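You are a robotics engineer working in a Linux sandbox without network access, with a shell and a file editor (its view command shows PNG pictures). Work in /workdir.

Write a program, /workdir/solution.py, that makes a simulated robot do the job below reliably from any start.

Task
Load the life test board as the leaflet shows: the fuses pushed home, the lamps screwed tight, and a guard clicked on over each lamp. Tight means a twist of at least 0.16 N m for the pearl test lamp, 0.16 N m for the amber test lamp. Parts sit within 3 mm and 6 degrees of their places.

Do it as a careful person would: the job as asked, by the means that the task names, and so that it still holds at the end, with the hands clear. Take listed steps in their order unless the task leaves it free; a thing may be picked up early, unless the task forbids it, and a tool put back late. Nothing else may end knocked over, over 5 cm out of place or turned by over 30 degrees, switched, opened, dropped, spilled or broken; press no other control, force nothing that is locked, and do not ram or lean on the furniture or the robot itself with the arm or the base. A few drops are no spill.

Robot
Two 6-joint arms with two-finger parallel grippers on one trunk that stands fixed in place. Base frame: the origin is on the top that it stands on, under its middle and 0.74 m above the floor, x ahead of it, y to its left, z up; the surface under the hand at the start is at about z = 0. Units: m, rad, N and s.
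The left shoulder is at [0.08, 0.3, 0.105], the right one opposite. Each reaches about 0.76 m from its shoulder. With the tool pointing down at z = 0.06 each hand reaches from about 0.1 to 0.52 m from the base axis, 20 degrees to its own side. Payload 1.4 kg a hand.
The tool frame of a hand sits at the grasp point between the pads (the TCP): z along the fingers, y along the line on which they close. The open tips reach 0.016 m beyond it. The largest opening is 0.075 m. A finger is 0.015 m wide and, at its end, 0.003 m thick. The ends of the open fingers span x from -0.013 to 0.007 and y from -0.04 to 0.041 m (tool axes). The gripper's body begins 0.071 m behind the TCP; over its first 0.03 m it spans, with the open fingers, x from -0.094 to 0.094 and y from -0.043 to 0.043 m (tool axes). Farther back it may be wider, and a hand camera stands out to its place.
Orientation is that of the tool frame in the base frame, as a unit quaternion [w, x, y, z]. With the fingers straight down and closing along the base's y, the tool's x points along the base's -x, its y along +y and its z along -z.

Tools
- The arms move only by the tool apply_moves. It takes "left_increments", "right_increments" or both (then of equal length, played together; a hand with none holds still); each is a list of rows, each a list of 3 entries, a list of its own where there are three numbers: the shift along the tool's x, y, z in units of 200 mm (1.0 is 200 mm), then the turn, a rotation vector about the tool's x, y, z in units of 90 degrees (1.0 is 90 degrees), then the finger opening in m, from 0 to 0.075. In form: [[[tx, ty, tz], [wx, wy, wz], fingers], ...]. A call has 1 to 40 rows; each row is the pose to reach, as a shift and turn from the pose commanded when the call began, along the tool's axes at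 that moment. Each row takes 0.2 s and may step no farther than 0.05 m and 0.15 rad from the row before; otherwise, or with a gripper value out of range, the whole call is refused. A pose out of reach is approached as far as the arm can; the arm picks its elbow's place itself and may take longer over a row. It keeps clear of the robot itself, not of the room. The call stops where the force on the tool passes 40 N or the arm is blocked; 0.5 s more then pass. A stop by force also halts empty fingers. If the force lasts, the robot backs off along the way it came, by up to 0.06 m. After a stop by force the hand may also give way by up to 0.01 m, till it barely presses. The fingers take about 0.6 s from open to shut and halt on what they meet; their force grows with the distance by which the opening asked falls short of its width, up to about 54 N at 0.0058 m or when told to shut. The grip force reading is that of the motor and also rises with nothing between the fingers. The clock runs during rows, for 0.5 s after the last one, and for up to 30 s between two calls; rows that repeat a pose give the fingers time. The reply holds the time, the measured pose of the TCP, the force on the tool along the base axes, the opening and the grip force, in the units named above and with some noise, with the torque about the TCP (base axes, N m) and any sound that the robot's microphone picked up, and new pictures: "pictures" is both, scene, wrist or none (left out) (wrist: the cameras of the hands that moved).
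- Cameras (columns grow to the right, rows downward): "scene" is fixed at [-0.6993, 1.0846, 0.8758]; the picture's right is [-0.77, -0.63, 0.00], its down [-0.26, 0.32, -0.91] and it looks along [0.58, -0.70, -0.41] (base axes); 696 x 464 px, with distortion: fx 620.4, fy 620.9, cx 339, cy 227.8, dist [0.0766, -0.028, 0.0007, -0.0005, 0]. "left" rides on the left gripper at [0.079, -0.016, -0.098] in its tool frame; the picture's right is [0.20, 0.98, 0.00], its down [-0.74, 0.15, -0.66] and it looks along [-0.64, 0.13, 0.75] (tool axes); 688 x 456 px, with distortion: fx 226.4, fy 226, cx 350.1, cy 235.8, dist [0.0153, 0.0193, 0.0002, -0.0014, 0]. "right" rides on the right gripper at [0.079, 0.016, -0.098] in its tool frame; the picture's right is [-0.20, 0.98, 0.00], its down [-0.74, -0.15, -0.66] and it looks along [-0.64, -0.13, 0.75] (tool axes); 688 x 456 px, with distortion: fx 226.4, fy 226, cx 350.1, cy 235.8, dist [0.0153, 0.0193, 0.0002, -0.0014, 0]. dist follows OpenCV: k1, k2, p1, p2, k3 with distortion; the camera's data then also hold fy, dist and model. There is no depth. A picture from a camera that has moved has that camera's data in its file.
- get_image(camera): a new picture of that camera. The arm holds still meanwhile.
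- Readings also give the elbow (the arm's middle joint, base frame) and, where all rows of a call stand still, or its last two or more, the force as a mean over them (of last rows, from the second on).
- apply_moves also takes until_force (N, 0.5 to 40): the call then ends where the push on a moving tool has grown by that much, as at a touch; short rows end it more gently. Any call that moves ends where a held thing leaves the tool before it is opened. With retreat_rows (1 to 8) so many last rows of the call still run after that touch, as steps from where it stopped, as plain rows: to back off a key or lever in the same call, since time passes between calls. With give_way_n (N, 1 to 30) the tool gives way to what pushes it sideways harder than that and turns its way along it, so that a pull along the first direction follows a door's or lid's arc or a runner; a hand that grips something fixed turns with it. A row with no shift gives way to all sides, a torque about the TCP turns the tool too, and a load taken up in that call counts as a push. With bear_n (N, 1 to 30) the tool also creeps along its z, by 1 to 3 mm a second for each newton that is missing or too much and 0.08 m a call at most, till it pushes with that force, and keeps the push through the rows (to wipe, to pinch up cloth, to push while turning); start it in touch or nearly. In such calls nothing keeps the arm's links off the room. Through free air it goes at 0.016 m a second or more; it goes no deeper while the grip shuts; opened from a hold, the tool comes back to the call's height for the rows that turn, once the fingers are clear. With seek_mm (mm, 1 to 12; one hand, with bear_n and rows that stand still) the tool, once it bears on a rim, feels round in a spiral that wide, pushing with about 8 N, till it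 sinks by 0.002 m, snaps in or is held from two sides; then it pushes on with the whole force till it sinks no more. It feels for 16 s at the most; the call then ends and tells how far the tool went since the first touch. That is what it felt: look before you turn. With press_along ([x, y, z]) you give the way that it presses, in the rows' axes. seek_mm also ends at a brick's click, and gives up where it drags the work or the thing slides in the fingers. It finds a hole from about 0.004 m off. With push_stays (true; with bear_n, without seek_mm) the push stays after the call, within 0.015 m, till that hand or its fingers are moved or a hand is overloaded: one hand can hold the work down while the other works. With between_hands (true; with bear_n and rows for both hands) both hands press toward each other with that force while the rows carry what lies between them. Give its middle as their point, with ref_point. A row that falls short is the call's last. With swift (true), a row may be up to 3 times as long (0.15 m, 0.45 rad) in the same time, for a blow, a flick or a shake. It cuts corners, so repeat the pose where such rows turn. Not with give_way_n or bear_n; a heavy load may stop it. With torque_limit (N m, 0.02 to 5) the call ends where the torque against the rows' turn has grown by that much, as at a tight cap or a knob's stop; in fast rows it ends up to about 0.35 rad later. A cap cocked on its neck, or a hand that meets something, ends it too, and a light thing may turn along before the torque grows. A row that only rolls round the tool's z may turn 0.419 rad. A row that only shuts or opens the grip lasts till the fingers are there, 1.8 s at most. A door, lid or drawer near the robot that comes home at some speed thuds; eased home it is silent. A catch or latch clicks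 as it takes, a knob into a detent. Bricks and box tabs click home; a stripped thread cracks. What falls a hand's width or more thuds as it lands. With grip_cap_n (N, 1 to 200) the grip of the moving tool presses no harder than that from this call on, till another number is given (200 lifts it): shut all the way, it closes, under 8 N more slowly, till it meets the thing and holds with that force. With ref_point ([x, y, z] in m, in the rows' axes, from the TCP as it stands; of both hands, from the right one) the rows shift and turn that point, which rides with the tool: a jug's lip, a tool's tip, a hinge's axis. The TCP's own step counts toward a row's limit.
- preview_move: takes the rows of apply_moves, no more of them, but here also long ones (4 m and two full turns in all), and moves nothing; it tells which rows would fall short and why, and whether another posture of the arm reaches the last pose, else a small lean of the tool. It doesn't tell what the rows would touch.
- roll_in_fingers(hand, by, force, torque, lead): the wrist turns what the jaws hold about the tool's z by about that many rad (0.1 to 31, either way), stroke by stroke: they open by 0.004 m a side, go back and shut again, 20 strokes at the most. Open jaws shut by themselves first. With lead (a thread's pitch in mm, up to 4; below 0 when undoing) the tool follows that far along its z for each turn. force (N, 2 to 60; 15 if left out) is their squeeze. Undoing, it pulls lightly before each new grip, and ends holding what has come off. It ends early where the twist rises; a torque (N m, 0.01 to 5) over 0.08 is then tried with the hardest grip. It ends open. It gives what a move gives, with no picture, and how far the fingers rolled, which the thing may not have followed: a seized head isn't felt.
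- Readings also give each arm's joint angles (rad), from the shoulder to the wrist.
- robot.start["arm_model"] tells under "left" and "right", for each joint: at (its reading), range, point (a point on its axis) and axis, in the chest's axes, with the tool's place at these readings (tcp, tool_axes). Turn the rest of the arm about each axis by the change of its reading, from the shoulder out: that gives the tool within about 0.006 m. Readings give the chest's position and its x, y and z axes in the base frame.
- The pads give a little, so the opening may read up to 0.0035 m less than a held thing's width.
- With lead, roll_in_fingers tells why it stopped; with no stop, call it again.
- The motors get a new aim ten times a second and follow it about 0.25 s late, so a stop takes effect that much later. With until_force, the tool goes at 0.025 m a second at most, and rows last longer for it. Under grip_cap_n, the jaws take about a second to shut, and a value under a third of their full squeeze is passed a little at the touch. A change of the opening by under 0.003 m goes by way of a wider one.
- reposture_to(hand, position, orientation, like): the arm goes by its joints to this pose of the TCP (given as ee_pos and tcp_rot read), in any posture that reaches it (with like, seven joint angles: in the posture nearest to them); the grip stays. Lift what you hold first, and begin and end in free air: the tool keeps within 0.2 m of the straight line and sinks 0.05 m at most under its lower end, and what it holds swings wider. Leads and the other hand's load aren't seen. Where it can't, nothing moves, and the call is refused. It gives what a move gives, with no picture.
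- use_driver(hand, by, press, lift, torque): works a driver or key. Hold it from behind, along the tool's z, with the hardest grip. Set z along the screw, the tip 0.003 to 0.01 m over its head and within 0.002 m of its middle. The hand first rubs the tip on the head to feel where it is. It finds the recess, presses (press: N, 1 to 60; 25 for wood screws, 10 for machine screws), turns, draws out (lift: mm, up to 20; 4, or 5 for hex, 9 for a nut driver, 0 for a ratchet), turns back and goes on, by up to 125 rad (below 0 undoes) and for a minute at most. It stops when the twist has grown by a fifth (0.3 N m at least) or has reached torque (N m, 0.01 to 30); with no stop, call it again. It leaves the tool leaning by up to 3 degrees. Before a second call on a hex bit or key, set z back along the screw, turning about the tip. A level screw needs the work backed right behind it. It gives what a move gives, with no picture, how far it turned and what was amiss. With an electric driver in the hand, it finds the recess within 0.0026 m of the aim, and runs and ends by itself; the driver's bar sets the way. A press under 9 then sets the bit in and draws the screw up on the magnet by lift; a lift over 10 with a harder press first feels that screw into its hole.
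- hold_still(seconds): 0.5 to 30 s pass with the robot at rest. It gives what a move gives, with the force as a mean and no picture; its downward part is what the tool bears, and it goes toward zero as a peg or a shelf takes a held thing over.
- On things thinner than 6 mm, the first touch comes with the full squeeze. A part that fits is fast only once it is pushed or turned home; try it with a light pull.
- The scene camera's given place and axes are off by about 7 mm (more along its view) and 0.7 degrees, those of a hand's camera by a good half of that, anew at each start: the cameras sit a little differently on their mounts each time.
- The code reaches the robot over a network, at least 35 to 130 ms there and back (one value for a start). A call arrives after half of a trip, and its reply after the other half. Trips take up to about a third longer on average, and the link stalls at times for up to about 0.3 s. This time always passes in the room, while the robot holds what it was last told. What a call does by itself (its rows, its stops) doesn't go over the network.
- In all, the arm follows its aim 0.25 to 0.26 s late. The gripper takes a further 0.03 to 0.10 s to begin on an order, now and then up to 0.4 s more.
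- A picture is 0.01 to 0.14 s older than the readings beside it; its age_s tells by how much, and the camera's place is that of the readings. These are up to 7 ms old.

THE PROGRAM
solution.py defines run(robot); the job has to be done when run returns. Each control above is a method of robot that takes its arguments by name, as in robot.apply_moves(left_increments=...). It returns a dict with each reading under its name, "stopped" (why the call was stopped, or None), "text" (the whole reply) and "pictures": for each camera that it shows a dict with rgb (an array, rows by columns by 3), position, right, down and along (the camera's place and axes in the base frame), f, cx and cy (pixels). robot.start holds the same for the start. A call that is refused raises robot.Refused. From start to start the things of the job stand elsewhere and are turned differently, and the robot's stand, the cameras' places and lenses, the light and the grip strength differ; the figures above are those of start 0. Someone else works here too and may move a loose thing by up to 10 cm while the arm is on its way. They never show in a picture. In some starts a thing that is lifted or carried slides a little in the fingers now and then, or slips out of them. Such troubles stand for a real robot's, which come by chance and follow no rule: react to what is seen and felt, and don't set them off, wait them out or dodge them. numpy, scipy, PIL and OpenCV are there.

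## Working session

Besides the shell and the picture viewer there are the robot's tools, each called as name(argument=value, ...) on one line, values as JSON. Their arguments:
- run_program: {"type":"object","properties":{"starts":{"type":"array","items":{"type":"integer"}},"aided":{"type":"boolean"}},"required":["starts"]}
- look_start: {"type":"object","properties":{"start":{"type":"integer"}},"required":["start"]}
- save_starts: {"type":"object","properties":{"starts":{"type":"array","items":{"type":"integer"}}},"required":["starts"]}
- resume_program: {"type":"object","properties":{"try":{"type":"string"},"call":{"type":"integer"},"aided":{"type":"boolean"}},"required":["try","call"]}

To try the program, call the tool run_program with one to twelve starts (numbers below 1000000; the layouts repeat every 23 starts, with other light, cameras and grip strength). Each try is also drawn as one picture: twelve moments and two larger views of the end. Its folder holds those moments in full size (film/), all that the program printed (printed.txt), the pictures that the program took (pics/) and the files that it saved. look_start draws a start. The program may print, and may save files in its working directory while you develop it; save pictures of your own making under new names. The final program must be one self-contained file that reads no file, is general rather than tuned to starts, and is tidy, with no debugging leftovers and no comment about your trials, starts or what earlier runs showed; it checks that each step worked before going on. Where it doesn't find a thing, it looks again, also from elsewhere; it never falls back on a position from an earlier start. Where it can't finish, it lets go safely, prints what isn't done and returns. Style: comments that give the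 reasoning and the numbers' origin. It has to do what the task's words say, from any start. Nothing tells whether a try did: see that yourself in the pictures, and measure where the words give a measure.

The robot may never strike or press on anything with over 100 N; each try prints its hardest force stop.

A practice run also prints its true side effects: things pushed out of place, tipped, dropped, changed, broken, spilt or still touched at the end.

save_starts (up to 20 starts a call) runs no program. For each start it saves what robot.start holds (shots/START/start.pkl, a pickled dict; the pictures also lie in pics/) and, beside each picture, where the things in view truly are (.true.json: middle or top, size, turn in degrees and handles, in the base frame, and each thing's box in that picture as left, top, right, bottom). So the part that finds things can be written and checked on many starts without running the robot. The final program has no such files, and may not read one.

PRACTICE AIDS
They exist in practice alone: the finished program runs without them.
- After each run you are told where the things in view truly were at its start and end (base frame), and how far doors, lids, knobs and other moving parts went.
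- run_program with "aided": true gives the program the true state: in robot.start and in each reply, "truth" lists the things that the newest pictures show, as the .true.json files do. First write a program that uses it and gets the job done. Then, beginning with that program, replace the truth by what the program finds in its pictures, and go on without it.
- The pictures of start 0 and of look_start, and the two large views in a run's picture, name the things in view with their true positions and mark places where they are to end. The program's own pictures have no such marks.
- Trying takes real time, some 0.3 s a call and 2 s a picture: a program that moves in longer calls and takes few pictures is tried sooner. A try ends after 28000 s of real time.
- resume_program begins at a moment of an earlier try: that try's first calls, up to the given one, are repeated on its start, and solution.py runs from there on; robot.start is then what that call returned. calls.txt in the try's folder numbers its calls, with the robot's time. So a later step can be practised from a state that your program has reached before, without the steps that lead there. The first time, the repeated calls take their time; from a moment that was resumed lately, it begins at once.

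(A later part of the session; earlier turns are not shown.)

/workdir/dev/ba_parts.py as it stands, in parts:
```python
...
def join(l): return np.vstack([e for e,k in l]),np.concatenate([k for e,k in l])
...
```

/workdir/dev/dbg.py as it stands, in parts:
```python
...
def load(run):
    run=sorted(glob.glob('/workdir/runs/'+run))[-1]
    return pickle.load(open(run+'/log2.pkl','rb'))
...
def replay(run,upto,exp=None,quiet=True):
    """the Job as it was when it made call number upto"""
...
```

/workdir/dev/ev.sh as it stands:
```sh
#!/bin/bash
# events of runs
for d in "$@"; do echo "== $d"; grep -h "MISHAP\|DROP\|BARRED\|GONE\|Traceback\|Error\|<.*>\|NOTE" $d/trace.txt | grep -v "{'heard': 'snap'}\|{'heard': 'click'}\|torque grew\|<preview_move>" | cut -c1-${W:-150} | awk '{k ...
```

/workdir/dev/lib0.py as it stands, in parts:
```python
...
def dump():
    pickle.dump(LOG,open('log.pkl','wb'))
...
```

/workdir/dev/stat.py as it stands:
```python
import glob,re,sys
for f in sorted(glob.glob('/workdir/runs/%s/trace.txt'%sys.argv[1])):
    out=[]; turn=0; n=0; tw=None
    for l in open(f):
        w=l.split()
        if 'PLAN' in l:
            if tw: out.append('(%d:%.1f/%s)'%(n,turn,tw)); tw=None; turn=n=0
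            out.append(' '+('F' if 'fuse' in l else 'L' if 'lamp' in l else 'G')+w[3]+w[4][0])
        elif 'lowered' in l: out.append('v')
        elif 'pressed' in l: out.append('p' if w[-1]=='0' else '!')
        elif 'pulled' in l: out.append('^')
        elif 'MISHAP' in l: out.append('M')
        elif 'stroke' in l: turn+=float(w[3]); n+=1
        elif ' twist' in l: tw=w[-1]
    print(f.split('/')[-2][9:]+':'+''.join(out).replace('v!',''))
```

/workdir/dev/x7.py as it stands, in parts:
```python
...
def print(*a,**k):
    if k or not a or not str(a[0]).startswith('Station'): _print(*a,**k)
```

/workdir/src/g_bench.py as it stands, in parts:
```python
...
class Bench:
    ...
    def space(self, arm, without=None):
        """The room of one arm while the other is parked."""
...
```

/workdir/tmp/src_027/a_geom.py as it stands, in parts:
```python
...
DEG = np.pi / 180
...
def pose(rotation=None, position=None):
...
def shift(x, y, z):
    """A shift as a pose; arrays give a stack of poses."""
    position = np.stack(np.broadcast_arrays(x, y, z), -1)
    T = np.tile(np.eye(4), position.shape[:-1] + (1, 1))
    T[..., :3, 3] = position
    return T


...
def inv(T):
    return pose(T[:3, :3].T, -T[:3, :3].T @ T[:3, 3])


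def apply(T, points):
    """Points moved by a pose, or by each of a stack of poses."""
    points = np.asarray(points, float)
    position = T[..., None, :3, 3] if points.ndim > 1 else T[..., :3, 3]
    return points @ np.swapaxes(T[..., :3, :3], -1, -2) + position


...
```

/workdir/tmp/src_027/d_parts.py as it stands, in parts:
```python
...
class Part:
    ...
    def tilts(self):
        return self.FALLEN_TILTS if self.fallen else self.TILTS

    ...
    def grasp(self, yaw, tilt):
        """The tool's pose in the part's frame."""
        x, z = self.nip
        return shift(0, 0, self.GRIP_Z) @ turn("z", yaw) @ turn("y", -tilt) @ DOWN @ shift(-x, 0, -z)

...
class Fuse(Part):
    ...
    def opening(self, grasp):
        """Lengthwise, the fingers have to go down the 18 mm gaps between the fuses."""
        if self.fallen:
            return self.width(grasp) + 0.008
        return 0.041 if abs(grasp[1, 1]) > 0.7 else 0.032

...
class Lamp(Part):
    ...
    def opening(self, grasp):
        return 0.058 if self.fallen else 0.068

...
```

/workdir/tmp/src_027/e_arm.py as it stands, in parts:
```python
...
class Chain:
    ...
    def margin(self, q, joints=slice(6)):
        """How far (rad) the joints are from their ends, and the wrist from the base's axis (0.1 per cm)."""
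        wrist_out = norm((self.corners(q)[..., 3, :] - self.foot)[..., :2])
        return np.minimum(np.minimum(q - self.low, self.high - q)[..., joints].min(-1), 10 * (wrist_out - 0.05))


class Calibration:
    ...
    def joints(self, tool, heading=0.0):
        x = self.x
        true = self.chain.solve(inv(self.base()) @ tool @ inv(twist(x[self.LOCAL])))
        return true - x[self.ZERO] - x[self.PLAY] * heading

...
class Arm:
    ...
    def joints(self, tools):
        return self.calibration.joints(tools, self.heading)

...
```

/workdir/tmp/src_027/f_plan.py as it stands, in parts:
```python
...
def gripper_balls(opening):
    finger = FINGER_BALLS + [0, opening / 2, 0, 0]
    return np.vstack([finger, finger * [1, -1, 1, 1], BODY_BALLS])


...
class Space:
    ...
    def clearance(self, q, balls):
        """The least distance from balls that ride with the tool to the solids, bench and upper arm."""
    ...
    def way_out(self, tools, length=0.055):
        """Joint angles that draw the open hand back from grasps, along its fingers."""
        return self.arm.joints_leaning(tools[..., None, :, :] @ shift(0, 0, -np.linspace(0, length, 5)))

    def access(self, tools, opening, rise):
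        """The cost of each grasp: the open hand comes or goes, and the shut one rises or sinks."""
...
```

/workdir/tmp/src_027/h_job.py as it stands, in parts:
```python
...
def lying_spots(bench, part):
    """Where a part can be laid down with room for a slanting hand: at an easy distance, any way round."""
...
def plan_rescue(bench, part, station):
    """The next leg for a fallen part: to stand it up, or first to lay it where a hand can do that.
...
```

run_program(starts=[104,105,106,107,108,109,110,111,112,113,114,115], aided=false)

```text
start 104: the program ran to its end; ended at 1251 s after 701 calls; force stops 0; side effects: none; picture: runs/027_start104/film.png
truly, at the start (base frame, m): blue fuse middle [0.187, -0.153, 0.023], turned -80.0 degrees; red fuse middle [0.179, -0.106, 0.023], turned -80.0 degrees; red fuse middle [0.196, -0.2, 0.023], turned -80.0 degrees; pearl test lamp middle [0.248, -0.559, 0.049], turned -114.0 degrees; amber test lamp middle [0.211, -0.459, 0.049], turned -114.0 degrees; pearl test lamp middle [0.332, -0.555, 0.049], turned -114.0 degrees; pearl test lamp middle [0.18, -0.529, 0.049], turned -114.0 degrees; amber test lamp middle [0.279, -0.49, 0.049], turned -114.0 degrees; wire guard middle [0.133, 0.086, 0.057], turned -85.0 degrees; wire guard middle [0.22, 0.1, 0.057], turned -87.0 degrees; wire guard middle [0.293, 0.191, 0.057], turned -99.0 degrees; wire guard middle [0.3, 0.089, 0.057], turned -87.0 degrees; wire guard middle [0.381, 0.095, 0.057], turned -81.0 degrees; small parts crate middle [0.62, 0.28, 0.045], turned -91.0 degrees; leaflet middle [0.555, -0.075, 0.133], turned -89.0 degrees; lamp holding block middle [0.264, -0.525, 0.012], turned -114.0 degrees
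truly, at the end (base frame, m): red fuse middle [0.264, -0.04, 0.042], turned -90.0 degrees; blue fuse middle [0.264, -0.12, 0.042], turned -90.0 degrees; red fuse middle [0.264, -0.2, 0.042], turned -90.0 degrees; red fuse middle [0.264, -0.28, 0.042], turned -90.0 degrees; blue fuse middle [0.264, -0.36, 0.042], turned -90.0 degrees; pearl test lamp middle [0.324, -0.2, 0.067], turned 127.0 degrees; amber test lamp middle [0.324, -0.12, 0.067], turned 142.0 degrees; pearl test lamp middle [0.324, -0.28, 0.067], turned 113.0 degrees; pearl test lamp middle [0.324, -0.04, 0.067], turned 172.0 degrees; amber test lamp middle [0.324, -0.36, 0.067], turned 82.0 degrees; wire guard middle [0.324, -0.36, 0.079], turned -174.0 degrees; wire guard middle [0.324, -0.28, 0.079], turned -161.0 degrees; wire guard middle [0.324, -0.04, 0.079], turned -127.0 degrees; wire guard middle [0.324, -0.2, 0.079], turned -116.0 degrees; wire guard middle [0.324, -0.12, 0.079], turned -95.0 degrees; lamp holding block middle [0.264, -0.525, 0.012], turned -114.0 degrees
The board is loaded.

start 105: the program ran to its end; ended at 1451 s after 800 calls; force stops 0; side effects: none; picture: runs/027_start105/film.png
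truly, at the start (base frame, m): red fuse middle [0.154, 0.073, 0.023], turned -89.0 degrees; blue fuse middle [0.156, -0.023, 0.023], turned -89.0 degrees; red fuse middle [0.155, 0.025, 0.023], turned -89.0 degrees; red fuse middle [0.157, -0.071, 0.023], turned -89.0 degrees; blue fuse middle [0.153, 0.121, 0.023], turned -89.0 degrees; pearl test lamp middle [0.386, -0.289, 0.049], turned -92.0 degrees; amber test lamp middle [0.313, -0.21, 0.049], turned -92.0 degrees; pearl test lamp middle [0.461, -0.253, 0.049], turned -92.0 degrees; pearl test lamp middle [0.31, -0.286, 0.049], turned -92.0 degrees; amber test lamp middle [0.388, -0.213, 0.049], turned -92.0 degrees; wire guard middle [0.133, 0.424, 0.057], turned -90.0 degrees; wire guard middle [0.161, 0.283, 0.057], turned -108.0 degrees; wire guard middle [0.259, 0.491, 0.057], turned -99.0 degrees; wire guard middle [0.225, 0.39, 0.057], turned -90.0 degrees; wire guard middle [0.39, 0.415, 0.057], turned -76.0 degrees; lamp holding block middle [0.386, -0.251, 0.012], turned -92.0 degrees
truly, at the end (base frame, m): red fuse middle [0.264, 0.26, 0.042], turned -90.0 degrees; blue fuse middle [0.264, -0.06, 0.042], turned -90.0 degrees; red fuse middle [0.264, 0.1, 0.042], turned -90.0 degrees; red fuse middle [0.264, 0.02, 0.042], turned -90.0 degrees; blue fuse middle [0.264, 0.18, 0.042], turned -90.0 degrees; pearl test lamp middle [0.324, 0.1, 0.067], turned 146.0 degrees; amber test lamp middle [0.324, 0.18, 0.067], turned 132.0 degrees; pearl test lamp middle [0.324, 0.02, 0.067], turned 131.0 degrees; pearl test lamp middle [0.324, 0.26, 0.067], turned 143.0 degrees; amber test lamp middle [0.324, -0.06, 0.067], turned 99.0 degrees; wire guard middle [0.324, 0.18, 0.079], turned 134.0 degrees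; wire guard middle [0.324, 0.26, 0.079], turned -125.0 degrees; wire guard middle [0.324, -0.06, 0.079], turned 154.0 degrees; wire guard middle [0.324, 0.1, 0.079], turned -166.0 degrees; wire guard middle [0.324, 0.02, 0.079], turned -138.0 degrees; lamp holding block middle [0.386, -0.251, 0.012], turned -92.0 degrees
The board is loaded.

start 106: the program ran to its end; ended at 1401 s after 794 calls; force stops 0; side effects: none; picture: runs/027_start106/film.png
truly, at the start (base frame, m): red fuse middle [0.169, 0.072, 0.023], turned -82.0 degrees; blue fuse middle [0.182, -0.024, 0.023], turned -82.0 degrees; red fuse middle [0.175, 0.024, 0.023], turned -82.0 degrees; red fuse middle [0.188, -0.071, 0.023], turned -82.0 degrees; pearl test lamp middle [0.292, -0.262, 0.049], turned -77.0 degrees; amber test lamp middle [0.202, -0.205, 0.049], turned -77.0 degrees; pearl test lamp middle [0.356, -0.208, 0.049], turned -77.0 degrees; pearl test lamp middle [0.219, -0.279, 0.049], turned -77.0 degrees; amber test lamp middle [0.275, -0.188, 0.049], turned -77.0 degrees; wire guard middle [0.157, 0.49, 0.057], turned -67.0 degrees; wire guard middle [0.196, 0.394, 0.057], turned -53.0 degrees; wire guard middle [0.325, 0.504, 0.057], turned -110.0 degrees; wire guard middle [0.304, 0.374, 0.057], turned -84.0 degrees; wire guard middle [0.387, 0.416, 0.057], turned -96.0 degrees; leaflet middle [0.54, 0.212, 0.133], turned -88.0 degrees; lamp holding block middle [0.283, -0.225, 0.012], turned -77.0 degrees
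truly, at the end (base frame, m): red fuse middle [0.264, 0.26, 0.042], turned -90.0 degrees; blue fuse middle [0.264, -0.06, 0.042], turned -90.0 degrees; red fuse middle [0.264, 0.1, 0.042], turned -90.0 degrees; red fuse middle [0.264, 0.02, 0.042], turned -90.0 degrees; blue fuse middle [0.264, 0.18, 0.042], turned -90.0 degrees; pearl test lamp middle [0.324, 0.1, 0.067], turned 138.0 degrees; amber test lamp middle [0.324, 0.18, 0.067], turned 138.0 degrees; pearl test lamp middle [0.324, 0.26, 0.067], turned 153.0 degrees; pearl test lamp middle [0.324, 0.02, 0.067], turned 65.0 degrees; amber test lamp middle [0.324, -0.06, 0.067], turned 105.0 degrees; wire guard middle [0.324, -0.06, 0.079], turned 178.0 degrees; wire guard middle [0.324, 0.02, 0.079], turned -108.0 degrees; wire guard middle [0.324, 0.18, 0.079], turned -179.0 degrees; wire guard middle [0.324, 0.1, 0.079], turned -140.0 degrees; wire guard middle [0.324, 0.26, 0.079], turned -121.0 degrees; lamp holding block middle [0.283, -0.225, 0.012], turned -77.0 degrees
Station 1: the pearl lamp has moved.
The board is loaded.

start 107: the program ran to its end; ended at 1308 s after 767 calls; force stops 0; side effects: none; picture: runs/027_start107/film.png
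truly, at the start (base frame, m): red fuse middle [0.162, 0.184, 0.023], turned -99.0 degrees; blue fuse middle [0.147, 0.089, 0.023], turned -99.0 degrees; red fuse middle [0.154, 0.136, 0.023], turned -99.0 degrees; red fuse middle [0.139, 0.042, 0.023], turned -99.0 degrees; blue fuse middle [0.17, 0.231, 0.023], turned -99.0 degrees; pearl test lamp middle [0.257, -0.172, 0.049], turned -101.0 degrees; amber test lamp middle [0.197, -0.084, 0.049], turned -101.0 degrees; pearl test lamp middle [0.338, -0.149, 0.049], turned -101.0 degrees; pearl test lamp middle [0.183, -0.159, 0.049], turned -101.0 degrees; amber test lamp middle [0.271, -0.098, 0.049], turned -101.0 degrees; wire guard middle [0.109, 0.471, 0.057], turned -82.0 degrees; wire guard middle [0.29, 0.504, 0.057], turned -81.0 degrees; wire guard middle [0.416, 0.522, 0.057], turned -106.0 degrees; leaflet middle [0.593, 0.324, 0.133], turned -91.0 degrees; lamp holding block middle [0.264, -0.135, 0.012], turned -101.0 degrees; fuse holding strip middle [0.154, 0.136, 0.009], turned -99.0 degrees
truly, at the end (base frame, m): red fuse middle [0.264, 0.36, 0.042], turned -90.0 degrees; blue fuse middle [0.264, 0.04, 0.042], turned -90.0 degrees; red fuse middle [0.264, 0.2, 0.042], turned -90.0 degrees; red fuse middle [0.264, 0.12, 0.043], turned -90.0 degrees; blue fuse middle [0.264, 0.28, 0.042], turned -90.0 degrees; pearl test lamp middle [0.324, 0.12, 0.067], turned 110.0 degrees; amber test lamp middle [0.324, 0.28, 0.067], turned 142.0 degrees; pearl test lamp middle [0.324, 0.2, 0.067], turned 112.0 degrees; pearl test lamp middle [0.324, 0.36, 0.067], turned 142.0 degrees; amber test lamp middle [0.324, 0.04, 0.067], turned 96.0 degrees; wire guard middle [0.324, 0.12, 0.079], turned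 174.0 degrees; wire guard middle [0.324, 0.04, 0.079], turned 180.0 degrees; wire guard middle [0.324, 0.28, 0.079], turned -173.0 degrees; wire guard middle [0.324, 0.2, 0.079], turned -154.0 degrees; wire guard middle [0.324, 0.36, 0.079], turned -121.0 degrees
The board is loaded.

start 108: the simulator could not run this start; take another

start 109: the program ran to its end; ended at 1331 s after 778 calls; force stops 0; side effects: none; picture: runs/027_start109/film.png
truly, at the start (base frame, m): red fuse middle [0.184, -0.01, 0.023], turned -85.0 degrees; blue fuse middle [0.192, -0.106, 0.023], turned -85.0 degrees; red fuse middle [0.188, -0.058, 0.023], turned -85.0 degrees; red fuse middle [0.195, -0.154, 0.023], turned -85.0 degrees; blue fuse middle [0.18, 0.038, 0.023], turned -85.0 degrees; pearl test lamp middle [0.387, -0.349, 0.049], turned -75.0 degrees; amber test lamp middle [0.295, -0.295, 0.049], turned -75.0 degrees; pearl test lamp middle [0.45, -0.293, 0.049], turned -75.0 degrees; pearl test lamp middle [0.315, -0.368, 0.049], turned -75.0 degrees; amber test lamp middle [0.368, -0.275, 0.049], turned -75.0 degrees; wire guard middle [0.147, 0.389, 0.057], turned -111.0 degrees; wire guard middle [0.129, 0.154, 0.057], turned -84.0 degrees; wire guard middle [0.251, 0.398, 0.057], turned -115.0 degrees; wire guard middle [0.216, 0.257, 0.057], turned -120.0 degrees; wire guard middle [0.355, 0.33, 0.057], turned -91.0 degrees; lamp holding block middle [0.378, -0.312, 0.012], turned -75.0 degrees
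truly, at the end (base frame, m): red fuse middle [0.264, 0.16, 0.042], turned -90.0 degrees; blue fuse middle [0.264, -0.16, 0.042], turned -90.0 degrees; red fuse middle [0.264, -0.08, 0.042], turned -90.0 degrees; red fuse middle [0.264, 0.0, 0.042], turned -90.0 degrees; blue fuse middle [0.264, 0.08, 0.042], turned -90.0 degrees; pearl test lamp middle [0.324, 0.0, 0.067], turned 168.0 degrees; amber test lamp middle [0.324, 0.08, 0.067], turned 152.0 degrees; pearl test lamp middle [0.324, -0.08, 0.067], turned 137.0 degrees; pearl test lamp middle [0.324, 0.16, 0.067], turned -178.0 degrees; amber test lamp middle [0.324, -0.16, 0.067], turned 137.0 degrees; wire guard middle [0.324, 0.16, 0.079], turned -124.0 degrees; wire guard middle [0.324, -0.16, 0.079], turned -126.0 degrees; wire guard middle [0.324, -0.08, 0.079], turned 173.0 degrees; wire guard middle [0.324, 0.0, 0.079], turned 167.0 degrees; wire guard middle [0.324, 0.08, 0.079], turned -134.0 degrees; lamp holding block middle [0.378, -0.312, 0.012], turned -75.0 degrees
The board is loaded.

start 110: the program ran to its end; ended at 1239 s after 699 calls; force stops 0; side effects: none; picture: runs/027_start110/film.png
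truly, at the start (base frame, m): red fuse middle [0.15, -0.07, 0.023], turned -95.0 degrees; blue fuse middle [0.142, -0.166, 0.023], turned -95.0 degrees; red fuse middle [0.146, -0.118, 0.023], turned -95.0 degrees; red fuse middle [0.138, -0.214, 0.023], turned -95.0 degrees; pearl test lamp middle [0.387, -0.494, 0.049], turned -52.0 degrees; amber test lamp middle [0.282, -0.48, 0.049], turned -52.0 degrees; pearl test lamp middle [0.424, -0.419, 0.049], turned -52.0 degrees; pearl test lamp middle [0.328, -0.54, 0.049], turned -52.0 degrees; amber test lamp middle [0.341, -0.434, 0.049], turned -52.0 degrees; wire guard middle [0.09, 0.141, 0.057], turned -103.0 degrees; wire guard middle [0.173, 0.109, 0.057], turned -94.0 degrees; wire guard middle [0.263, 0.283, 0.057], turned -84.0 degrees; wire guard middle [0.254, 0.192, 0.057], turned -90.0 degrees; wire guard middle [0.362, 0.203, 0.057], turned -91.0 degrees; lamp holding block middle [0.364, -0.464, 0.012], turned -52.0 degrees; small parts crate middle [0.62, 0.38, 0.045], turned -91.0 degrees
truly, at the end (base frame, m): red fuse middle [0.264, 0.06, 0.042], turned -90.0 degrees; blue fuse middle [0.264, -0.26, 0.042], turned -90.0 degrees; red fuse middle [0.264, -0.18, 0.042], turned -90.0 degrees; red fuse middle [0.264, -0.1, 0.042], turned -90.0 degrees; blue fuse middle [0.264, -0.02, 0.042], turned -90.0 degrees; pearl test lamp middle [0.324, -0.1, 0.067], turned -158.0 degrees; amber test lamp middle [0.324, -0.02, 0.067], turned -144.0 degrees; pearl test lamp middle [0.324, -0.18, 0.067], turned 171.0 degrees; pearl test lamp middle [0.324, 0.06, 0.067], turned -127.0 degrees; amber test lamp middle [0.324, -0.26, 0.067], turned 171.0 degrees; wire guard middle [0.324, -0.18, 0.079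], turned -165.0 degrees; wire guard middle [0.324, -0.26, 0.079], turned -155.0 degrees; wire guard middle [0.324, -0.02, 0.079], turned -130.0 degrees; wire guard middle [0.324, 0.06, 0.079], turned -107.0 degrees; wire guard middle [0.324, -0.1, 0.079], turned -137.0 degrees; lamp holding block middle [0.364, -0.464, 0.012], turned -52.0 degrees
The board is loaded.

start 111: the program ran to its end; ended at 1319 s after 726 calls; force stops 0; side effects: none; picture: runs/027_start111/film.png
truly, at the start (base frame, m): red fuse middle [0.184, -0.073, 0.023], turned -91.0 degrees; blue fuse middle [0.183, -0.169, 0.023], turned -91.0 degrees; red fuse middle [0.183, -0.121, 0.023], turned -91.0 degrees; red fuse middle [0.182, -0.217, 0.023], turned -91.0 degrees; blue fuse middle [0.185, -0.025, 0.023], turned -91.0 degrees; pearl test lamp middle [0.399, -0.475, 0.049], turned -101.0 degrees; amber test lamp middle [0.34, -0.386, 0.049], turned -101.0 degrees; pearl test lamp middle [0.48, -0.453, 0.049], turned -101.0 degrees; pearl test lamp middle [0.325, -0.46, 0.049], turned -101.0 degrees; amber test lamp middle [0.414, -0.401, 0.049], turned -101.0 degrees; wire guard middle [0.182, 0.27, 0.057], turned -88.0 degrees; wire guard middle [0.083, 0.097, 0.057], turned -61.0 degrees; wire guard middle [0.346, 0.306, 0.057], turned -91.0 degrees; wire guard middle [0.294, 0.193, 0.057], turned -55.0 degrees; lamp holding block middle [0.406, -0.438, 0.012], turned -101.0 degrees; small parts crate middle [0.62, 0.38, 0.045], turned -91.0 degrees
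truly, at the end (base frame, m): red fuse middle [0.264, -0.18, 0.042], turned -90.0 degrees; blue fuse middle [0.264, -0.26, 0.042], turned -90.0 degrees; red fuse middle [0.264, 0.06, 0.042], turned -90.0 degrees; red fuse middle [0.264, -0.1, 0.042], turned -90.0 degrees; blue fuse middle [0.264, -0.02, 0.042], turned -90.0 degrees; pearl test lamp middle [0.324, -0.1, 0.067], turned 155.0 degrees; amber test lamp middle [0.324, -0.02, 0.067], turned 140.0 degrees; pearl test lamp middle [0.324, 0.06, 0.067], turned 155.0 degrees; pearl test lamp middle [0.324, -0.18, 0.067], turned 141.0 degrees; amber test lamp middle [0.324, -0.26, 0.067], turned 110.0 degrees; wire guard middle [0.324, 0.06, 0.079], turned -177.0 degrees; wire guard middle [0.324, -0.26, 0.079], turned -135.0 degrees; wire guard middle [0.324, -0.02, 0.079], turned -134.0 degrees; wire guard middle [0.324, -0.18, 0.079], turned -129.0 degrees; wire guard middle [0.324, -0.1, 0.079], turned -98.0 degrees; lamp holding block middle [0.406, -0.438, 0.012], turned -101.0 degrees
The board is loaded.

start 112: the program ran to its end; ended at 1328 s after 745 calls; force stops 0; side effects: none; picture: runs/027_start112/film.png
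truly, at the start (base frame, m): red fuse middle [0.164, 0.221, 0.023], turned -87.0 degrees; blue fuse middle [0.169, 0.125, 0.023], turned -87.0 degrees; red fuse middle [0.167, 0.173, 0.023], turned -87.0 degrees; red fuse middle [0.172, 0.077, 0.023], turned -87.0 degrees; blue fuse middle [0.162, 0.268, 0.023], turned -87.0 degrees; pearl test lamp middle [0.299, -0.268, 0.049], turned -104.0 degrees; amber test lamp middle [0.245, -0.176, 0.049], turned -104.0 degrees; pearl test lamp middle [0.381, -0.25, 0.049], turned -104.0 degrees; pearl test lamp middle [0.226, -0.25, 0.049], turned -104.0 degrees; amber test lamp middle [0.317, -0.195, 0.049], turned -104.0 degrees; wire guard middle [0.217, 0.406, 0.057], turned -94.0 degrees; wire guard middle [0.305, 0.481, 0.057], turned -92.0 degrees; wire guard middle [0.42, 0.291, 0.057], turned -86.0 degrees; wire guard middle [0.348, 0.393, 0.057], turned -85.0 degrees; lamp holding block middle [0.308, -0.232, 0.012], turned -104.0 degrees; leaflet middle [0.595, 0.196, 0.133], turned -97.0 degrees
truly, at the end (base frame, m): red fuse middle [0.264, 0.26, 0.042], turned -90.0 degrees; red fuse middle [0.264, 0.02, 0.042], turned -90.0 degrees; red fuse middle [0.264, 0.1, 0.042], turned -90.0 degrees; blue fuse middle [0.264, 0.18, 0.042], turned -90.0 degrees; pearl test lamp middle [0.324, 0.1, 0.067], turned 133.0 degrees; amber test lamp middle [0.324, 0.18, 0.067], turned 117.0 degrees; pearl test lamp middle [0.324, 0.02, 0.067], turned 117.0 degrees; pearl test lamp middle [0.324, 0.26, 0.067], turned 133.0 degrees; amber test lamp middle [0.324, -0.06, 0.067], turned 102.0 degrees; wire guard middle [0.324, -0.06, 0.079], turned 132.0 degrees; wire guard middle [0.324, 0.02, 0.079], turned -157.0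 degrees; wire guard middle [0.324, 0.1, 0.079], turned -157.0 degrees; wire guard middle [0.324, 0.26, 0.079], turned -104.0 degrees; wire guard middle [0.324, 0.18, 0.079], turned -133.0 degrees; lamp holding block middle [0.308, -0.232, 0.012], turned -104.0 degrees; fuse holding strip middle [0.166, 0.171, 0.009], turned -87.0 degrees
The board is loaded.

start 113: the program ran to its end; ended at 1288 s after 721 calls; force stops 0; side effects: none; picture: runs/027_start113/film.png
truly, at the start (base frame, m): red fuse middle [0.189, 0.24, 0.023], turned -100.0 degrees; blue fuse middle [0.172, 0.146, 0.023], turned -100.0 degrees; red fuse middle [0.181, 0.193, 0.023], turned -100.0 degrees; red fuse middle [0.164, 0.098, 0.023], turned -100.0 degrees; blue fuse middle [0.198, 0.287, 0.023], turned -100.0 degrees; pearl test lamp middle [0.239, -0.216, 0.049], turned -101.0 degrees; amber test lamp middle [0.18, -0.127, 0.049], turned -101.0 degrees; pearl test lamp middle [0.32, -0.193, 0.049], turned -101.0 degrees; pearl test lamp middle [0.166, -0.202, 0.049], turned -101.0 degrees; amber test lamp middle [0.254, -0.141, 0.049], turned -101.0 degrees; wire guard middle [0.099, 0.442, 0.057], turned -63.0 degrees; wire guard middle [0.33, 0.56, 0.057], turned -101.0 degrees; wire guard middle [0.302, 0.437, 0.057], turned -82.0 degrees; wire guard middle [0.396, 0.422, 0.057], turned -74.0 degrees; leaflet middle [0.572, 0.206, 0.133], turned -90.0 degrees; lamp holding block middle [0.247, -0.179, 0.012], turned -101.0 degrees
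truly, at the end (base frame, m): red fuse middle [0.264, 0.15, 0.042], turned -90.0 degrees; blue fuse middle [0.264, -0.01, 0.042], turned -90.0 degrees; red fuse middle [0.264, 0.07, 0.042], turned -90.0 degrees; red fuse middle [0.264, 0.31, 0.042], turned -90.0 degrees; blue fuse middle [0.264, 0.23, 0.042], turned -90.0 degrees; pearl test lamp middle [0.324, 0.07, 0.067], turned 124.0 degrees; amber test lamp middle [0.324, 0.23, 0.067], turned 139.0 degrees; pearl test lamp middle [0.324, 0.15, 0.067], turned 109.0 degrees; pearl test lamp middle [0.324, 0.31, 0.067], turned 154.0 degrees; amber test lamp middle [0.324, -0.01, 0.067], turned 78.0 degrees; wire guard middle [0.324, 0.23, 0.079], turned -124.0 degrees; wire guard middle [0.324, -0.01, 0.079], turned 156.0 degrees; wire guard middle [0.324, 0.31, 0.079], turned -146.0 degrees; wire guard middle [0.324, 0.07, 0.079], turned -157.0 degrees; wire guard middle [0.324, 0.15, 0.079], turned -134.0 degrees; fuse holding strip middle [0.181, 0.193, 0.009], turned -100.0 degrees
Station 3: the guard does not show between the fingers.
Station 3: the guard is not where it was.
The board is loaded.

start 114: the program ran to its end; ended at 491 s after 253 calls; force stops 0; side effects: none; picture: runs/027_start114/film.png
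truly, at the start (base frame, m): red fuse middle [0.195, 0.171, 0.023], turned -95.0 degrees; blue fuse middle [0.188, 0.076, 0.023], turned -95.0 degrees; red fuse middle [0.192, 0.123, 0.023], turned -95.0 degrees; red fuse middle [0.184, 0.028, 0.023], turned -95.0 degrees; blue fuse middle [0.199, 0.219, 0.023], turned -95.0 degrees; pearl test lamp middle [0.274, -0.226, 0.049], turned -72.0 degrees; pearl test lamp middle [0.333, -0.167, 0.049], turned -72.0 degrees; pearl test lamp middle [0.203, -0.25, 0.049], turned -72.0 degrees; amber test lamp middle [0.25, -0.154, 0.049], turned -72.0 degrees; wire guard middle [0.116, 0.476, 0.057], turned -108.0 degrees; wire guard middle [0.188, 0.352, 0.057], turned -99.0 degrees; wire guard middle [0.277, 0.54, 0.057], turned -53.0 degrees; wire guard middle [0.297, 0.437, 0.057], turned -111.0 degrees; wire guard middle [0.398, 0.491, 0.057], turned -88.0 degrees; leaflet middle [0.57, 0.201, 0.133], turned -81.0 degrees; lamp holding block middle [0.262, -0.19, 0.012], turned -72.0 degrees
truly, at the end (base frame, m): red fuse middle [0.264, 0.31, 0.042], turned -90.0 degrees; blue fuse middle [0.264, -0.01, 0.042], turned -90.0 degrees; red fuse middle [0.264, 0.07, 0.042], turned -90.0 degrees; red fuse middle [0.212, 0.266, 0.015], turned -141.0 degrees; blue fuse middle [0.264, 0.23, 0.042], turned -90.0 degrees; pearl test lamp middle [0.274, -0.226, 0.049], turned -72.0 degrees; amber test lamp middle [0.179, -0.178, 0.049], turned -72.0 degrees; pearl test lamp middle [0.203, -0.25, 0.049], turned -72.0 degrees; amber test lamp middle [0.25, -0.154, 0.049], turned -72.0 degrees; wire guard middle [0.188, 0.352, 0.057], turned -99.0 degrees; wire guard middle [0.277, 0.54, 0.057], turned -53.0 degrees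; wire guard middle [0.297, 0.437, 0.057], turned -111.0 degrees; wire guard middle [0.398, 0.491, 0.057], turned -88.0 degrees
Station 1: the left arm was stopped in row 20 (left hand): the held thing left the tool; the commanded pose is now the measured one.
Station 1: the red fuse slipped out of the fingers.
Station 3: no red fuse is known that a hand can bring.
Station 3: no red fuse is known that a hand can bring.
Station 3: no red fuse is known that a hand can bring.
Station 3: no red fuse is known that a hand can bring.
Not done: the fuse at station 3.
Not done: the lamp at station 1.
Not done: the lamp at station 2.
Not done: the lamp at station 3.
Not done: the lamp at station 4.
Not done: the lamp at station 5.
Not done: the guard at station 1.
Not done: the guard at station 2.
Not done: the guard at station 3.
Not done: the guard at station 4.
Not done: the guard at station 5.

start 115: the program ran to its end; ended at 1258 s after 725 calls; force stops 0; side effects: none; picture: runs/027_start115/film.png
truly, at the start (base frame, m): red fuse middle [0.187, -0.103, 0.023], turned -86.0 degrees; blue fuse middle [0.193, -0.199, 0.023], turned -86.0 degrees; red fuse middle [0.19, -0.151, 0.023], turned -86.0 degrees; red fuse middle [0.197, -0.247, 0.023], turned -86.0 degrees; blue fuse middle [0.184, -0.056, 0.023], turned -86.0 degrees; pearl test lamp middle [0.395, -0.558, 0.049], turned -78.0 degrees; amber test lamp middle [0.306, -0.499, 0.049], turned -78.0 degrees; pearl test lamp middle [0.461, -0.505, 0.049], turned -78.0 degrees; pearl test lamp middle [0.322, -0.573, 0.049], turned -78.0 degrees; amber test lamp middle [0.379, -0.483, 0.049], turned -78.0 degrees; wire guard middle [0.113, 0.084, 0.057], turned -99.0 degrees;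 wire guard middle [0.208, 0.101, 0.057], turned -67.0 degrees; wire guard middle [0.21, 0.205, 0.057], turned -88.0 degrees; wire guard middle [0.298, 0.085, 0.057], turned -107.0 degrees; wire guard middle [0.414, 0.091, 0.057], turned -108.0 degrees; small parts crate middle [0.62, 0.28, 0.045], turned -91.0 degrees
truly, at the end (base frame, m): red fuse middle [0.264, -0.2, 0.042], turned -90.0 degrees; blue fuse middle [0.264, -0.12, 0.042], turned -90.0 degrees; red fuse middle [0.264, -0.04, 0.042], turned -90.0 degrees; red fuse middle [0.264, -0.28, 0.042], turned -90.0 degrees; blue fuse middle [0.264, -0.36, 0.042], turned -90.0 degrees; pearl test lamp middle [0.324, -0.2, 0.067], turned 163.0 degrees; amber test lamp middle [0.324, -0.36, 0.067], turned 133.0 degrees; pearl test lamp middle [0.324, -0.28, 0.067], turned 132.0 degrees; pearl test lamp middle [0.324, -0.04, 0.067], turned 174.0 degrees; amber test lamp middle [0.324, -0.12, 0.067], turned 161.0 degrees; wire guard middle [0.324, -0.36, 0.079], turned 172.0 degrees; wire guard middle [0.324, -0.28, 0.079], turned -142.0 degrees; wire guard middle [0.324, -0.04, 0.079], turned -74.0 degrees; wire guard middle [0.324, -0.2, 0.079], turned -152.0 degrees; wire guard middle [0.324, -0.12, 0.079], turned -123.0 degrees; lamp holding block middle [0.387, -0.521, 0.012], turned -78.0 degrees
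The board is loaded.
```

```bash
cd /workdir; python3 dev/stat.py '027*'; grep -E "EXAMINED|NEW|MISHAP|GONE|strays|PLAN|DROP" runs/027_start114/trace.txt | tail -n +16 | cut -c1-170; W=170 dev/ev.sh runs/027_start{106,113}; ls runs/027_start114/film | head -20; cat dev/show.py
```

```text
104: F5r F4r F3r F1r F2r L1rv(5:15.4/0.53) L2rv(5:15.5/0.53) L3rv(5:15.5/0.49) L4rv(5:15.6/0.65) L5rv(5:15.5/0.46) G5r G4r G3r G2r G1l
105: F1l F2l F5r F3l F4l L1rv L1lv(4:15.6/0.57) L2rv(5:15.5/0.65) L3rv(5:15.5/0.53) L4rv(5:15.5/0.56) L5rv(5:15.5/0.54) G5l G4l G3l G2l G1lv G1l
106: F1l F2l F5r F3lv F4r L1rM L1lv(5:15.6/0.48) L2lv(6:15.4/0.55) L3rv(6:15.4/0.56) L4rv(5:15.6/0.63) L5rv(5:15.5/0.57) G5l G4l G3l G2l G1l
107: F1l F2l F5l F3l F4l L1lv(6:15.2/0.61) L2lv(5:15.4/0.49) L3lv(5:15.4/0.57) L4rv(7:15.2/0.58) L5rv(6:15.2/0.66) G5l G4l G3l G2l G1l
109: F1l F2l F5r F3r F4r L1rv(6:15.3/0.44) L2rv(5:15.5/0.6) L3rv(6:15.4/0.66) L4rv(6:15.3/0.42) L5rv(5:15.5/0.48) G5r G4l G3l G2l G1l
110: F5r F1l F4r F2r F3r L1rv(5:15.6/0.6) L2rv(5:15.4/0.61) L3rv(6:15.3/0.43) L4rv(4:15.6/0.56) L5rv(4:15.6/0.6) G5r G4r G3l G2l G1l
111: F1r F5r F2r F4r F3r L1rv(5:15.5/0.55) L2rv(5:15.5/0.63) L3rv(5:15.5/0.53) L4rv(5:15.6/0.51) L5rv(5:15.5/0.64) G5r G4r G3l G2l G1l
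112: F5l F4l F1l F3l F2l F2l F2l L1lv(5:15.5/0.51) L2lv(5:15.5/0.42) L3rv(6:15.4/0.55) L4rv(5:15.6/0.45) L5rv(5:15.4/0.6) G5l G4l G3l G2l G1l
113: F5l F1l F4l F2l F3l L1lv(5:15.5/0.6) L2lv(5:15.6/0.52) L3rv(5:15.5/0.7) L4rv(5:15.5/0.49) L5rv(4:15.6/0.53) G5l G4l G3lM G3lM G3l G2l G1l
114: F1lMM F1l F5r F2l F4lMMMM
115: F5r F4r F1r F3r F2r L1rv(6:15.3/0.44) L2rv(5:15.5/0.58) L3rv(5:15.5/0.49) L4rv(5:15.4/0.62) L5rv(5:15.4/0.5) G5r G4r G3r G2r G1l
[26 44s] PLAN 1 left red fuse [178.3  20.1] yaw 0 tilt 0 to 0 [275.2 297. ]  cost 11.8
[43 88s] MISHAP the left arm was stopped in row 20 (left hand): the held thing left the tool; the commanded pose is now the measured one
[44 89s] DROP red fuse [273.  296.6 101.7]
[44 89s] MISHAP the red fuse slipped out of the fingers
[69 126s]    NEW red fuse [223.5 254.1] 0.4
[76 154s]    EXAMINED red fuse 0.87 (array([204. , 265.5,  15.7]), '')
[76 154s] PLAN 1 left red fuse [198.1 162.8] yaw -90 tilt 0 to 0 [275.2 297. ]  cost 9.2
[101 194s] PLAN 5 right blue fuse [184.7  65.2] yaw 90 tilt 0 to 4 [255.8 -22.4]  cost 7.5
[134 248s] PLAN 2 left blue fuse [204.7 209.6] yaw 0 tilt -10 to 1 [270.3 217.2]  cost 3.9
[160 288s] PLAN 4 left red fuse [191.3 115.4] yaw 0 tilt 0 to 3 [260.7  57.5]  cost 4.6
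[185 321s] MISHAP no red fuse is known that a hand can bring
[208 360s] MISHAP no red fuse is known that a hand can bring
[230 413s] MISHAP no red fuse is known that a hand can bring
[252 473s] MISHAP no red fuse is known that a hand can bring
== runs/027_start106
[173 275s]    GONE pearl lamp [ 356.7 -221.5] 0.73 True
[173 275s] MISHAP the pearl lamp has moved
== runs/027_start113
[640 1170s] MISHAP the guard does not show between the fingers
[644 1174s]    GONE guard [400.  423.8] 6.32 False
[644 1174s] MISHAP the guard is not where it was
00_0s.png
01_29s.png
02_63s.png
03_87s.png
04_107s.png
05_150s.png
06_176s.png
07_221s.png
08_260s.png
09_325s.png
10_403s.png
11_491s.png
# show.py run n[,n...] [crop scale]: pictures of a run, whole or cropped round the fingertips
exec(open('/workdir/dev/dbg.py').read())
ims=[]; args=sys.argv[1:]; S=float(args.pop(0)); cols=int(args.pop(0))
for a in args:
    run,ns=a.split(':'); L,N=load(run)
    for n in ns.split(','):
        n=int(n)
        while not L[n][2].get('pictures'): n-=1
        p=pic(L,n); im=big(p,S)
        if S>1: cy,cx=int(215*S),int(345*S); im=np.ascontiguousarray(im[max(cy-190,0):cy+190,cx-220:cx+220])
        cv2.putText(im,'%s:%d'%(run[-2:],n),(3,14),0,.5,(255,255,0)); ims.append(im)
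save('m.png',grid(ims,cols))
```

```bash
cd /workdir; OMP_NUM_THREADS=1 python3 dev/show.py 1 2 027_start114:72,74,76,253
```

```text
(no output)
```

View /workdir/tmp/m.png

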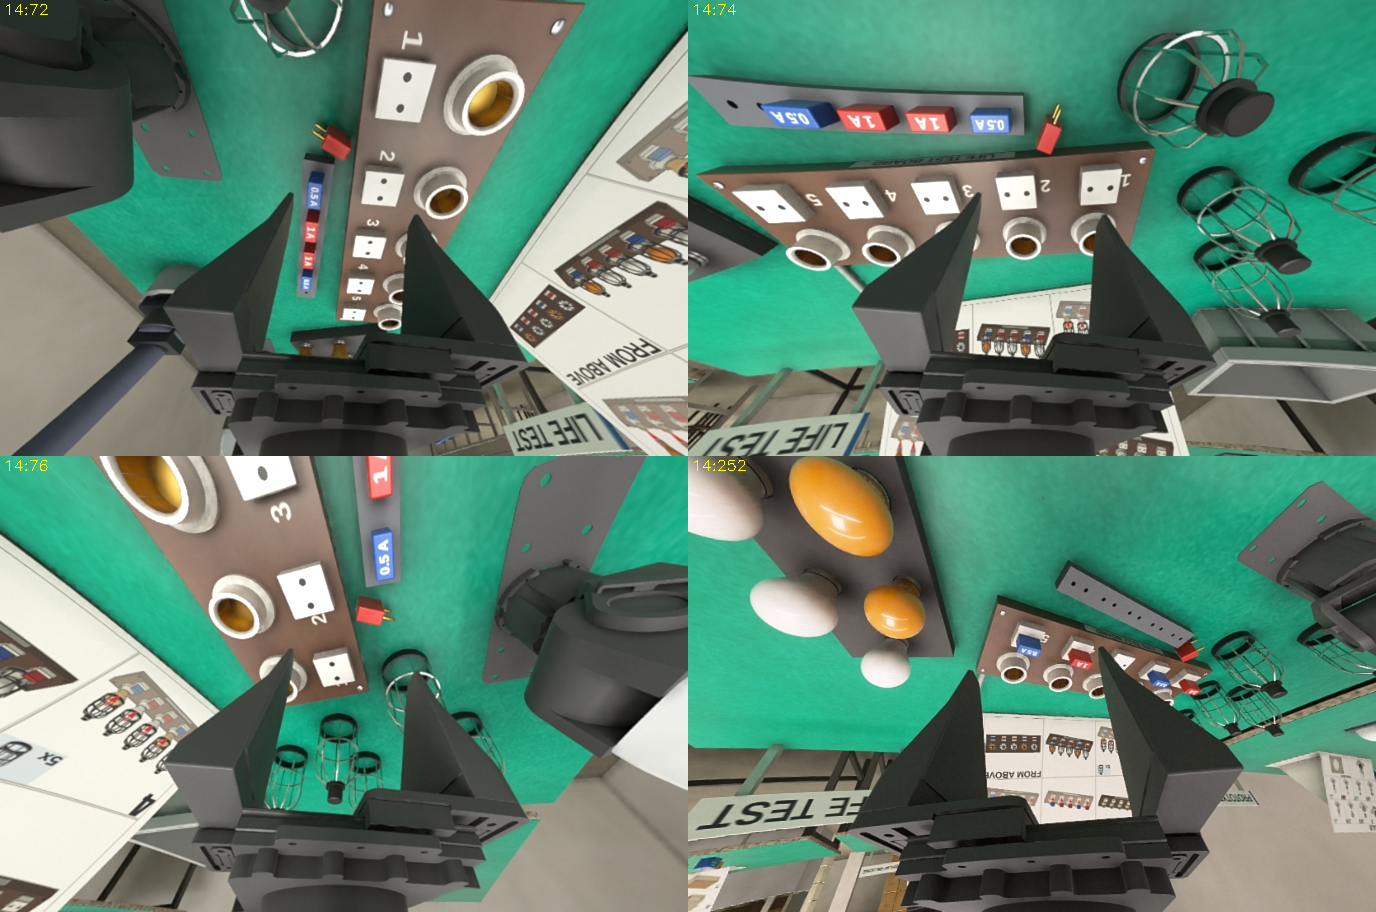

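```bash
cd /workdir && cat > tmp/t_r.py <<'E'
exec(open('/workdir/dev/dbg.py').read())
job=replay('027_start114',186); b=job.bench
p=[p for p in b.parts if p.fallen][0]; print(p.pose, p.grip_point, apply(inv(b.board),p.grip_point))
pickle.dump(dict(board=b.board),open('/workdir/tmp/j114.pkl','wb'))
G=p.grasp(p.YAWS,p.tilts[:,None])
for arm in b.arms:
    sp=b.space(arm,p); print(arm.hand,arm.foot)
    for i,t in enumerate(p.tilts):
        for j,y in enumerate(p.YAWS):
            T=p.pose@G[i,j]
            if T[2,2]>-0.3: continue
            op=p.opening(G[i,j])
            lift=arm.joints(shift(0,0,np.linspace(0,p.rise+.003,3))@T); wo=sp.way_out(T)
            print(' tilt %d yaw %d'%(t/DEG,y/DEG),'z',T[:3,2].round(2),'margin %.2f %.2f'%(arm.chain.margin(lift).min(),arm.chain.margin(wo).min()),'clear',(sp.clearance(lift,gripper_balls(op-.012))*1e3).round(1),(sp.clearance(wo,gripper_balls(op))*1e3).round(1),sp.access(T[None],op,p.rise))
print(plan_rescue(b,p,2).cost)
print([(s.pose[:2,3].round(2)) for s in lying_spots(b,p)][::8])
E
OMP_NUM_THREADS=1 python3 tmp/t_r.py
```

```text
Station 1: the left arm was stopped in row 20 (left hand): the held thing left the tool; the commanded pose is now the measured one.
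Station 1: the red fuse slipped out of the fingers.
Station 3: no red fuse is known that a hand can bring.
[[ 0.4947 -0.0001  0.869   0.204 ]
 [ 0.869  -0.0119 -0.4947  0.2655]
 [ 0.0104  0.9999 -0.0058  0.0157]
 [ 0.      0.      0.      1.    ]] [0.2275 0.2521 0.0155] [-0.0809  0.1123  0.0155]
left [ 0.0814  0.3035 -0.0042]
 tilt -90 yaw 90 z [ 0.    0.01 -1.  ] margin -0.78 -0.79 clear [ 2.   7.8 15.6] [ 2.   7.7 15.4 23.5 25. ] [inf]
 tilt -70 yaw 90 z [-0.3   0.18 -0.94] margin -0.88 -0.90 clear [ 4.8  9.7 21.1] [ 3.7  4.6 17.1 19.9 20.3] [inf]
 tilt -58 yaw 90 z [-0.46  0.27 -0.84] margin -0.92 -0.93 clear [-5.1  8.2 20.5] [-5.1  2.1 10.7 10.3  9. ] [inf]
 tilt -52 yaw 90 z [-0.53  0.31 -0.78] margin -0.94 -0.95 clear [-15.   -4.3   8.5] [-15.   -0.4   6.3   5.7   3.9] [inf]
 tilt -44 yaw 90 z [-0.63  0.36 -0.69] margin -0.95 -0.96 clear [-14.9 -14.2  -7.1] [-15.8  -1.7   0.6  -1.   -3. ] [inf]
 tilt -36 yaw 90 z [-0.7   0.41 -0.58] margin -0.97 -0.98 clear [-32.  -21.7 -13.1] [-15.1  -2.   -5.3  -4.   -3. ] [inf]
 tilt 24 yaw -90 z [-0.79  0.46 -0.4 ] margin -0.18 -0.03 clear [-37. -25. -25.] [-25.  -19.4 -16.1 -13.   -7. ] [inf]
 tilt 36 yaw -90 z [-0.7   0.41 -0.58] margin -0.07 0.03 clear [-25.  -20.8 -20.8] [-25.  -14.5 -17.4  -7.   -3. ] [inf]
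 tilt 44 yaw -90 z [-0.63  0.36 -0.69] margin 0.01 0.03 clear [-21.9 -21.9 -12.5] [-21.9 -14.3 -13.3  -4.   -3. ] [inf]
 tilt 52 yaw -90 z [-0.53  0.31 -0.78] margin 0.09 0.03 clear [-23.1 -13.2  -7. ] [-23.1 -13.   -8.   -2.4  -2. ] [inf]
 tilt 58 yaw -90 z [-0.46  0.27 -0.84] margin 0.15 0.04 clear [-15.  -7.  -7.] [-14.9  -8.1  -3.6  -3.    2.5] [inf]
 tilt 70 yaw -90 z [-0.3   0.18 -0.94] margin 0.28 0.17 clear [-8.8 -7.   3.9] [-8.7 -7.   0.1  7.4 14. ] [inf]
 tilt 90 yaw -90 z [ 0.    0.01 -1.  ] margin 0.47 0.36 clear [-5.1 -1.4  2.5] [-5.1 -1.5  2.4  6.4 10.5] [inf]
right [ 0.0272 -0.3022 -0.0011]
 tilt -90 yaw 90 z [ 0.    0.01 -1.  ] margin -0.39 -0.39 clear [-9.3 -2.  -2. ] [0.  0.3 0.5 0.8 6.4] [inf]
 tilt -70 yaw 90 z [-0.3   0.18 -0.94] margin -0.39 0.06 clear [-7.6 -2.  -1.4] [ 1.   7.8 13.6 15.9 15.7] [inf]
 tilt -58 yaw 90 z [-0.46  0.27 -0.84] margin -0.39 0.04 clear [-25.8 -14.4  -3.3] [-6.1  2.   5.1  4.5  3.5] [inf]
 tilt -52 yaw 90 z [-0.53  0.31 -0.78] margin -0.39 0.05 clear [-32.  -27.8 -16.5] [-10.7  -6.2  -1.6  -2.2  -2.4] [inf]
 tilt -44 yaw 90 z [-0.63  0.36 -0.69] margin -0.39 0.04 clear [-32. -32. -32.] [-16.4  -6.2  -8.   -4.   -3. ] [inf]
 tilt -36 yaw 90 z [-0.7   0.41 -0.58] margin -0.39 -0.09 clear [-32. -32. -32.] [-32.  -24.9 -12.3  -4.   -3. ] [inf]
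 tilt 24 yaw -90 z [-0.79  0.46 -0.4 ] margin -0.39 -0.39 clear [-40.  -40.  -33.8] [-40.  -34.6 -29.8 -25.1 -29.2] [inf]
 tilt 36 yaw -90 z [-0.7   0.41 -0.58] margin -0.39 -0.39 clear [-31.5 -25.  -22.7] [-31.5 -25.  -25.  -25.  -25. ] [inf]
 tilt 44 yaw -90 z [-0.63  0.36 -0.69] margin -0.39 -0.39 clear [-22.9 -18.9 -20.7] [-23.2 -16.4 -25.  -25.  -18.5] [inf]
 tilt 52 yaw -90 z [-0.53  0.31 -0.78] margin -0.39 -0.39 clear [-14.9 -16.3  -8.8] [-15.7 -18.2  -9.4  -4.    1.4] [inf]
 tilt 58 yaw -90 z [-0.46  0.27 -0.84] margin -0.39 -0.10 clear [-13.   -7.8   2.1] [-15.5  -8.2  -8.   -3.6  -1.9] [inf]
 tilt 70 yaw -90 z [-0.3   0.18 -0.94] margin -0.39 0.05 clear [-3.  -2.   5.6] [-7.  -7.  -5.9  1.5  7.8] [inf]
 tilt 90 yaw -90 z [ 0.    0.01 -1.  ] margin -0.39 0.04 clear [-5.6 -2.   0.8] [-17.6 -16.2 -14.7 -14.4 -12.9] [inf]
inf
[array([0.06, 0.61]), array([-0.03,  0.58]), array([ 0.27, -0.41]), array([ 0.36, -0.35])]
```

```bash
cd /workdir && cat > tmp/t_l.py <<'E'
exec(open('/workdir/dev/dbg.py').read())
for d in sorted(glob.glob('/workdir/runs/0[12]*')):
    r=d.split('/')[-1]
    if r[:3] not in('017','018','019','020','021','023'): continue
    tr=open(d+'/trace.txt').read(); ds=re.findall(r'\[(\d+) \d+s\] DROP (.*?) \[(.*?)\]',tr)
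    if not ds: continue
    L,N=load(r); out=[]
    for n,name,at in ds:
        n=int(n); seen={}
        for m in range(n+1,min(n+34,len(L))):
            for t in L[m][2].get('truth') or []:
                if t['name'].endswith(name.split()[-1]) and t['tilt']>3: seen[t['name']]=t
        out.append('%s z%s: '%(name.split()[-1],at.split()[-1])+' '.join('%s t%d'%([round(c*1000) for c in t['centre']],t['tilt']) for t in seen.values()))
    print(r,' | '.join(out))
E
OMP_NUM_THREADS=1 python3 tmp/t_l.py
```

```text
017_start24 fuse z107.6: [180, -48, 7] t90 [186, -8, 7] t90 | fuse z124.: [180, -48, 7] t90 [186, -8, 7] t90 | lamp z194.4: [289, -336, 20] t78 | lamp z174.6: [289, -336, 20] t78 | guard z190.2: 
017_start27 fuse z85.9: [177, 196, 7] t90 | fuse z98.5: [177, 196, 7] t90 | lamp z160.4: [360, -284, 43] t78 [467, 232, 25] t93 | lamp z145.9: [360, -284, 43] t78 [467, 232, 25] t93 | guard z254.3: [425, 104, 28] t94
017_start28 fuse z136.5: [218, -70, 16] t30 | lamp z221.3: [368, -310, 49] t7 [130, -310, 20] t78 | lamp z166.: [368, -310, 49] t7 [130, -310, 20] t78 | guard z190.6: [441, 268, 28] t94
017_start29 fuse z114.5: [204, 123, 15] t90 [185, 219, 7] t90 | fuse z102.: [204, 123, 15] t90 [185, 219, 7] t90 | lamp z206.6: [336, -191, 49] t10 [246, -170, 49] t7 | lamp z154.4: [336, -191, 49] t10 [246, -170, 49] t7 | guard z188.4: 
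020_start23 fuse z85.8: [146, -209, 7] t90 | lamp z128.2:  | guard z241.4: 
021_start25 fuse z84.2: [185, 226, 24] t90 | lamp z128.8:  | guard z244.5: [133, 620, 28] t94
021_start26 fuse z84.6: [205, -306, 15] t90
021_start30 fuse z86.2: [205, 95, 7] t90 | lamp z127.: [399, 117, 20] t78 | guard z249.8: [193, 392, 28] t94
021_start31 fuse z86.3: [277, -242, 29] t90 | lamp z129.8: [212, -80, 25] t69 | guard z248.8: [388, -22, 29] t90
021_start32 fuse z83.5: [288, -279, 39] t93 | lamp z131.3: [278, -225, 52] t103 | guard z244.4: [344, 88, 28] t94
021_start33 fuse z83.7: [197, -84, 18] t13 | lamp z130.9: [421, -381, 24] t90 | guard z246.9: 
023_start25 fuse z86.7: [188, 225, 24] t90 | lamp z130.7:  | guard z246.4: 
023_start26 fuse z83.5: [174, -288, 7] t90 | lamp z131.: [479, -144, 20] t78 | guard z242.9: 
023_start30 fuse z84.9: [213, 67, 18] t180 | lamp z124.5: [309, 140, 42] t78 | guard z243.9: 
023_start31 fuse z85.1: [213, -309, 15] t90 | lamp z129.8: [273, -237, 42] t78 | guard z246.: [185, 69, 28] t94
023_start35 fuse z81.8: [212, -319, 18] t180 | lamp z129.3: [272, -163, 42] t78 | guard z246.6: 
023_start36 fuse z84.: [190, -34, 7] t90 | lamp z131.5: [382, -290, 49] t7 | guard z246.9: [241, 443, 62] t42
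023_start37 fuse z84.9: [207, 54, 7] t90 | lamp z129.: [324, 143, 42] t78 | guard z241.2: [141, 409, 29] t90
023_start38 fuse z84.: [187, 40, 7] t90 | lamp z131.7:  | guard z245.7: 
```

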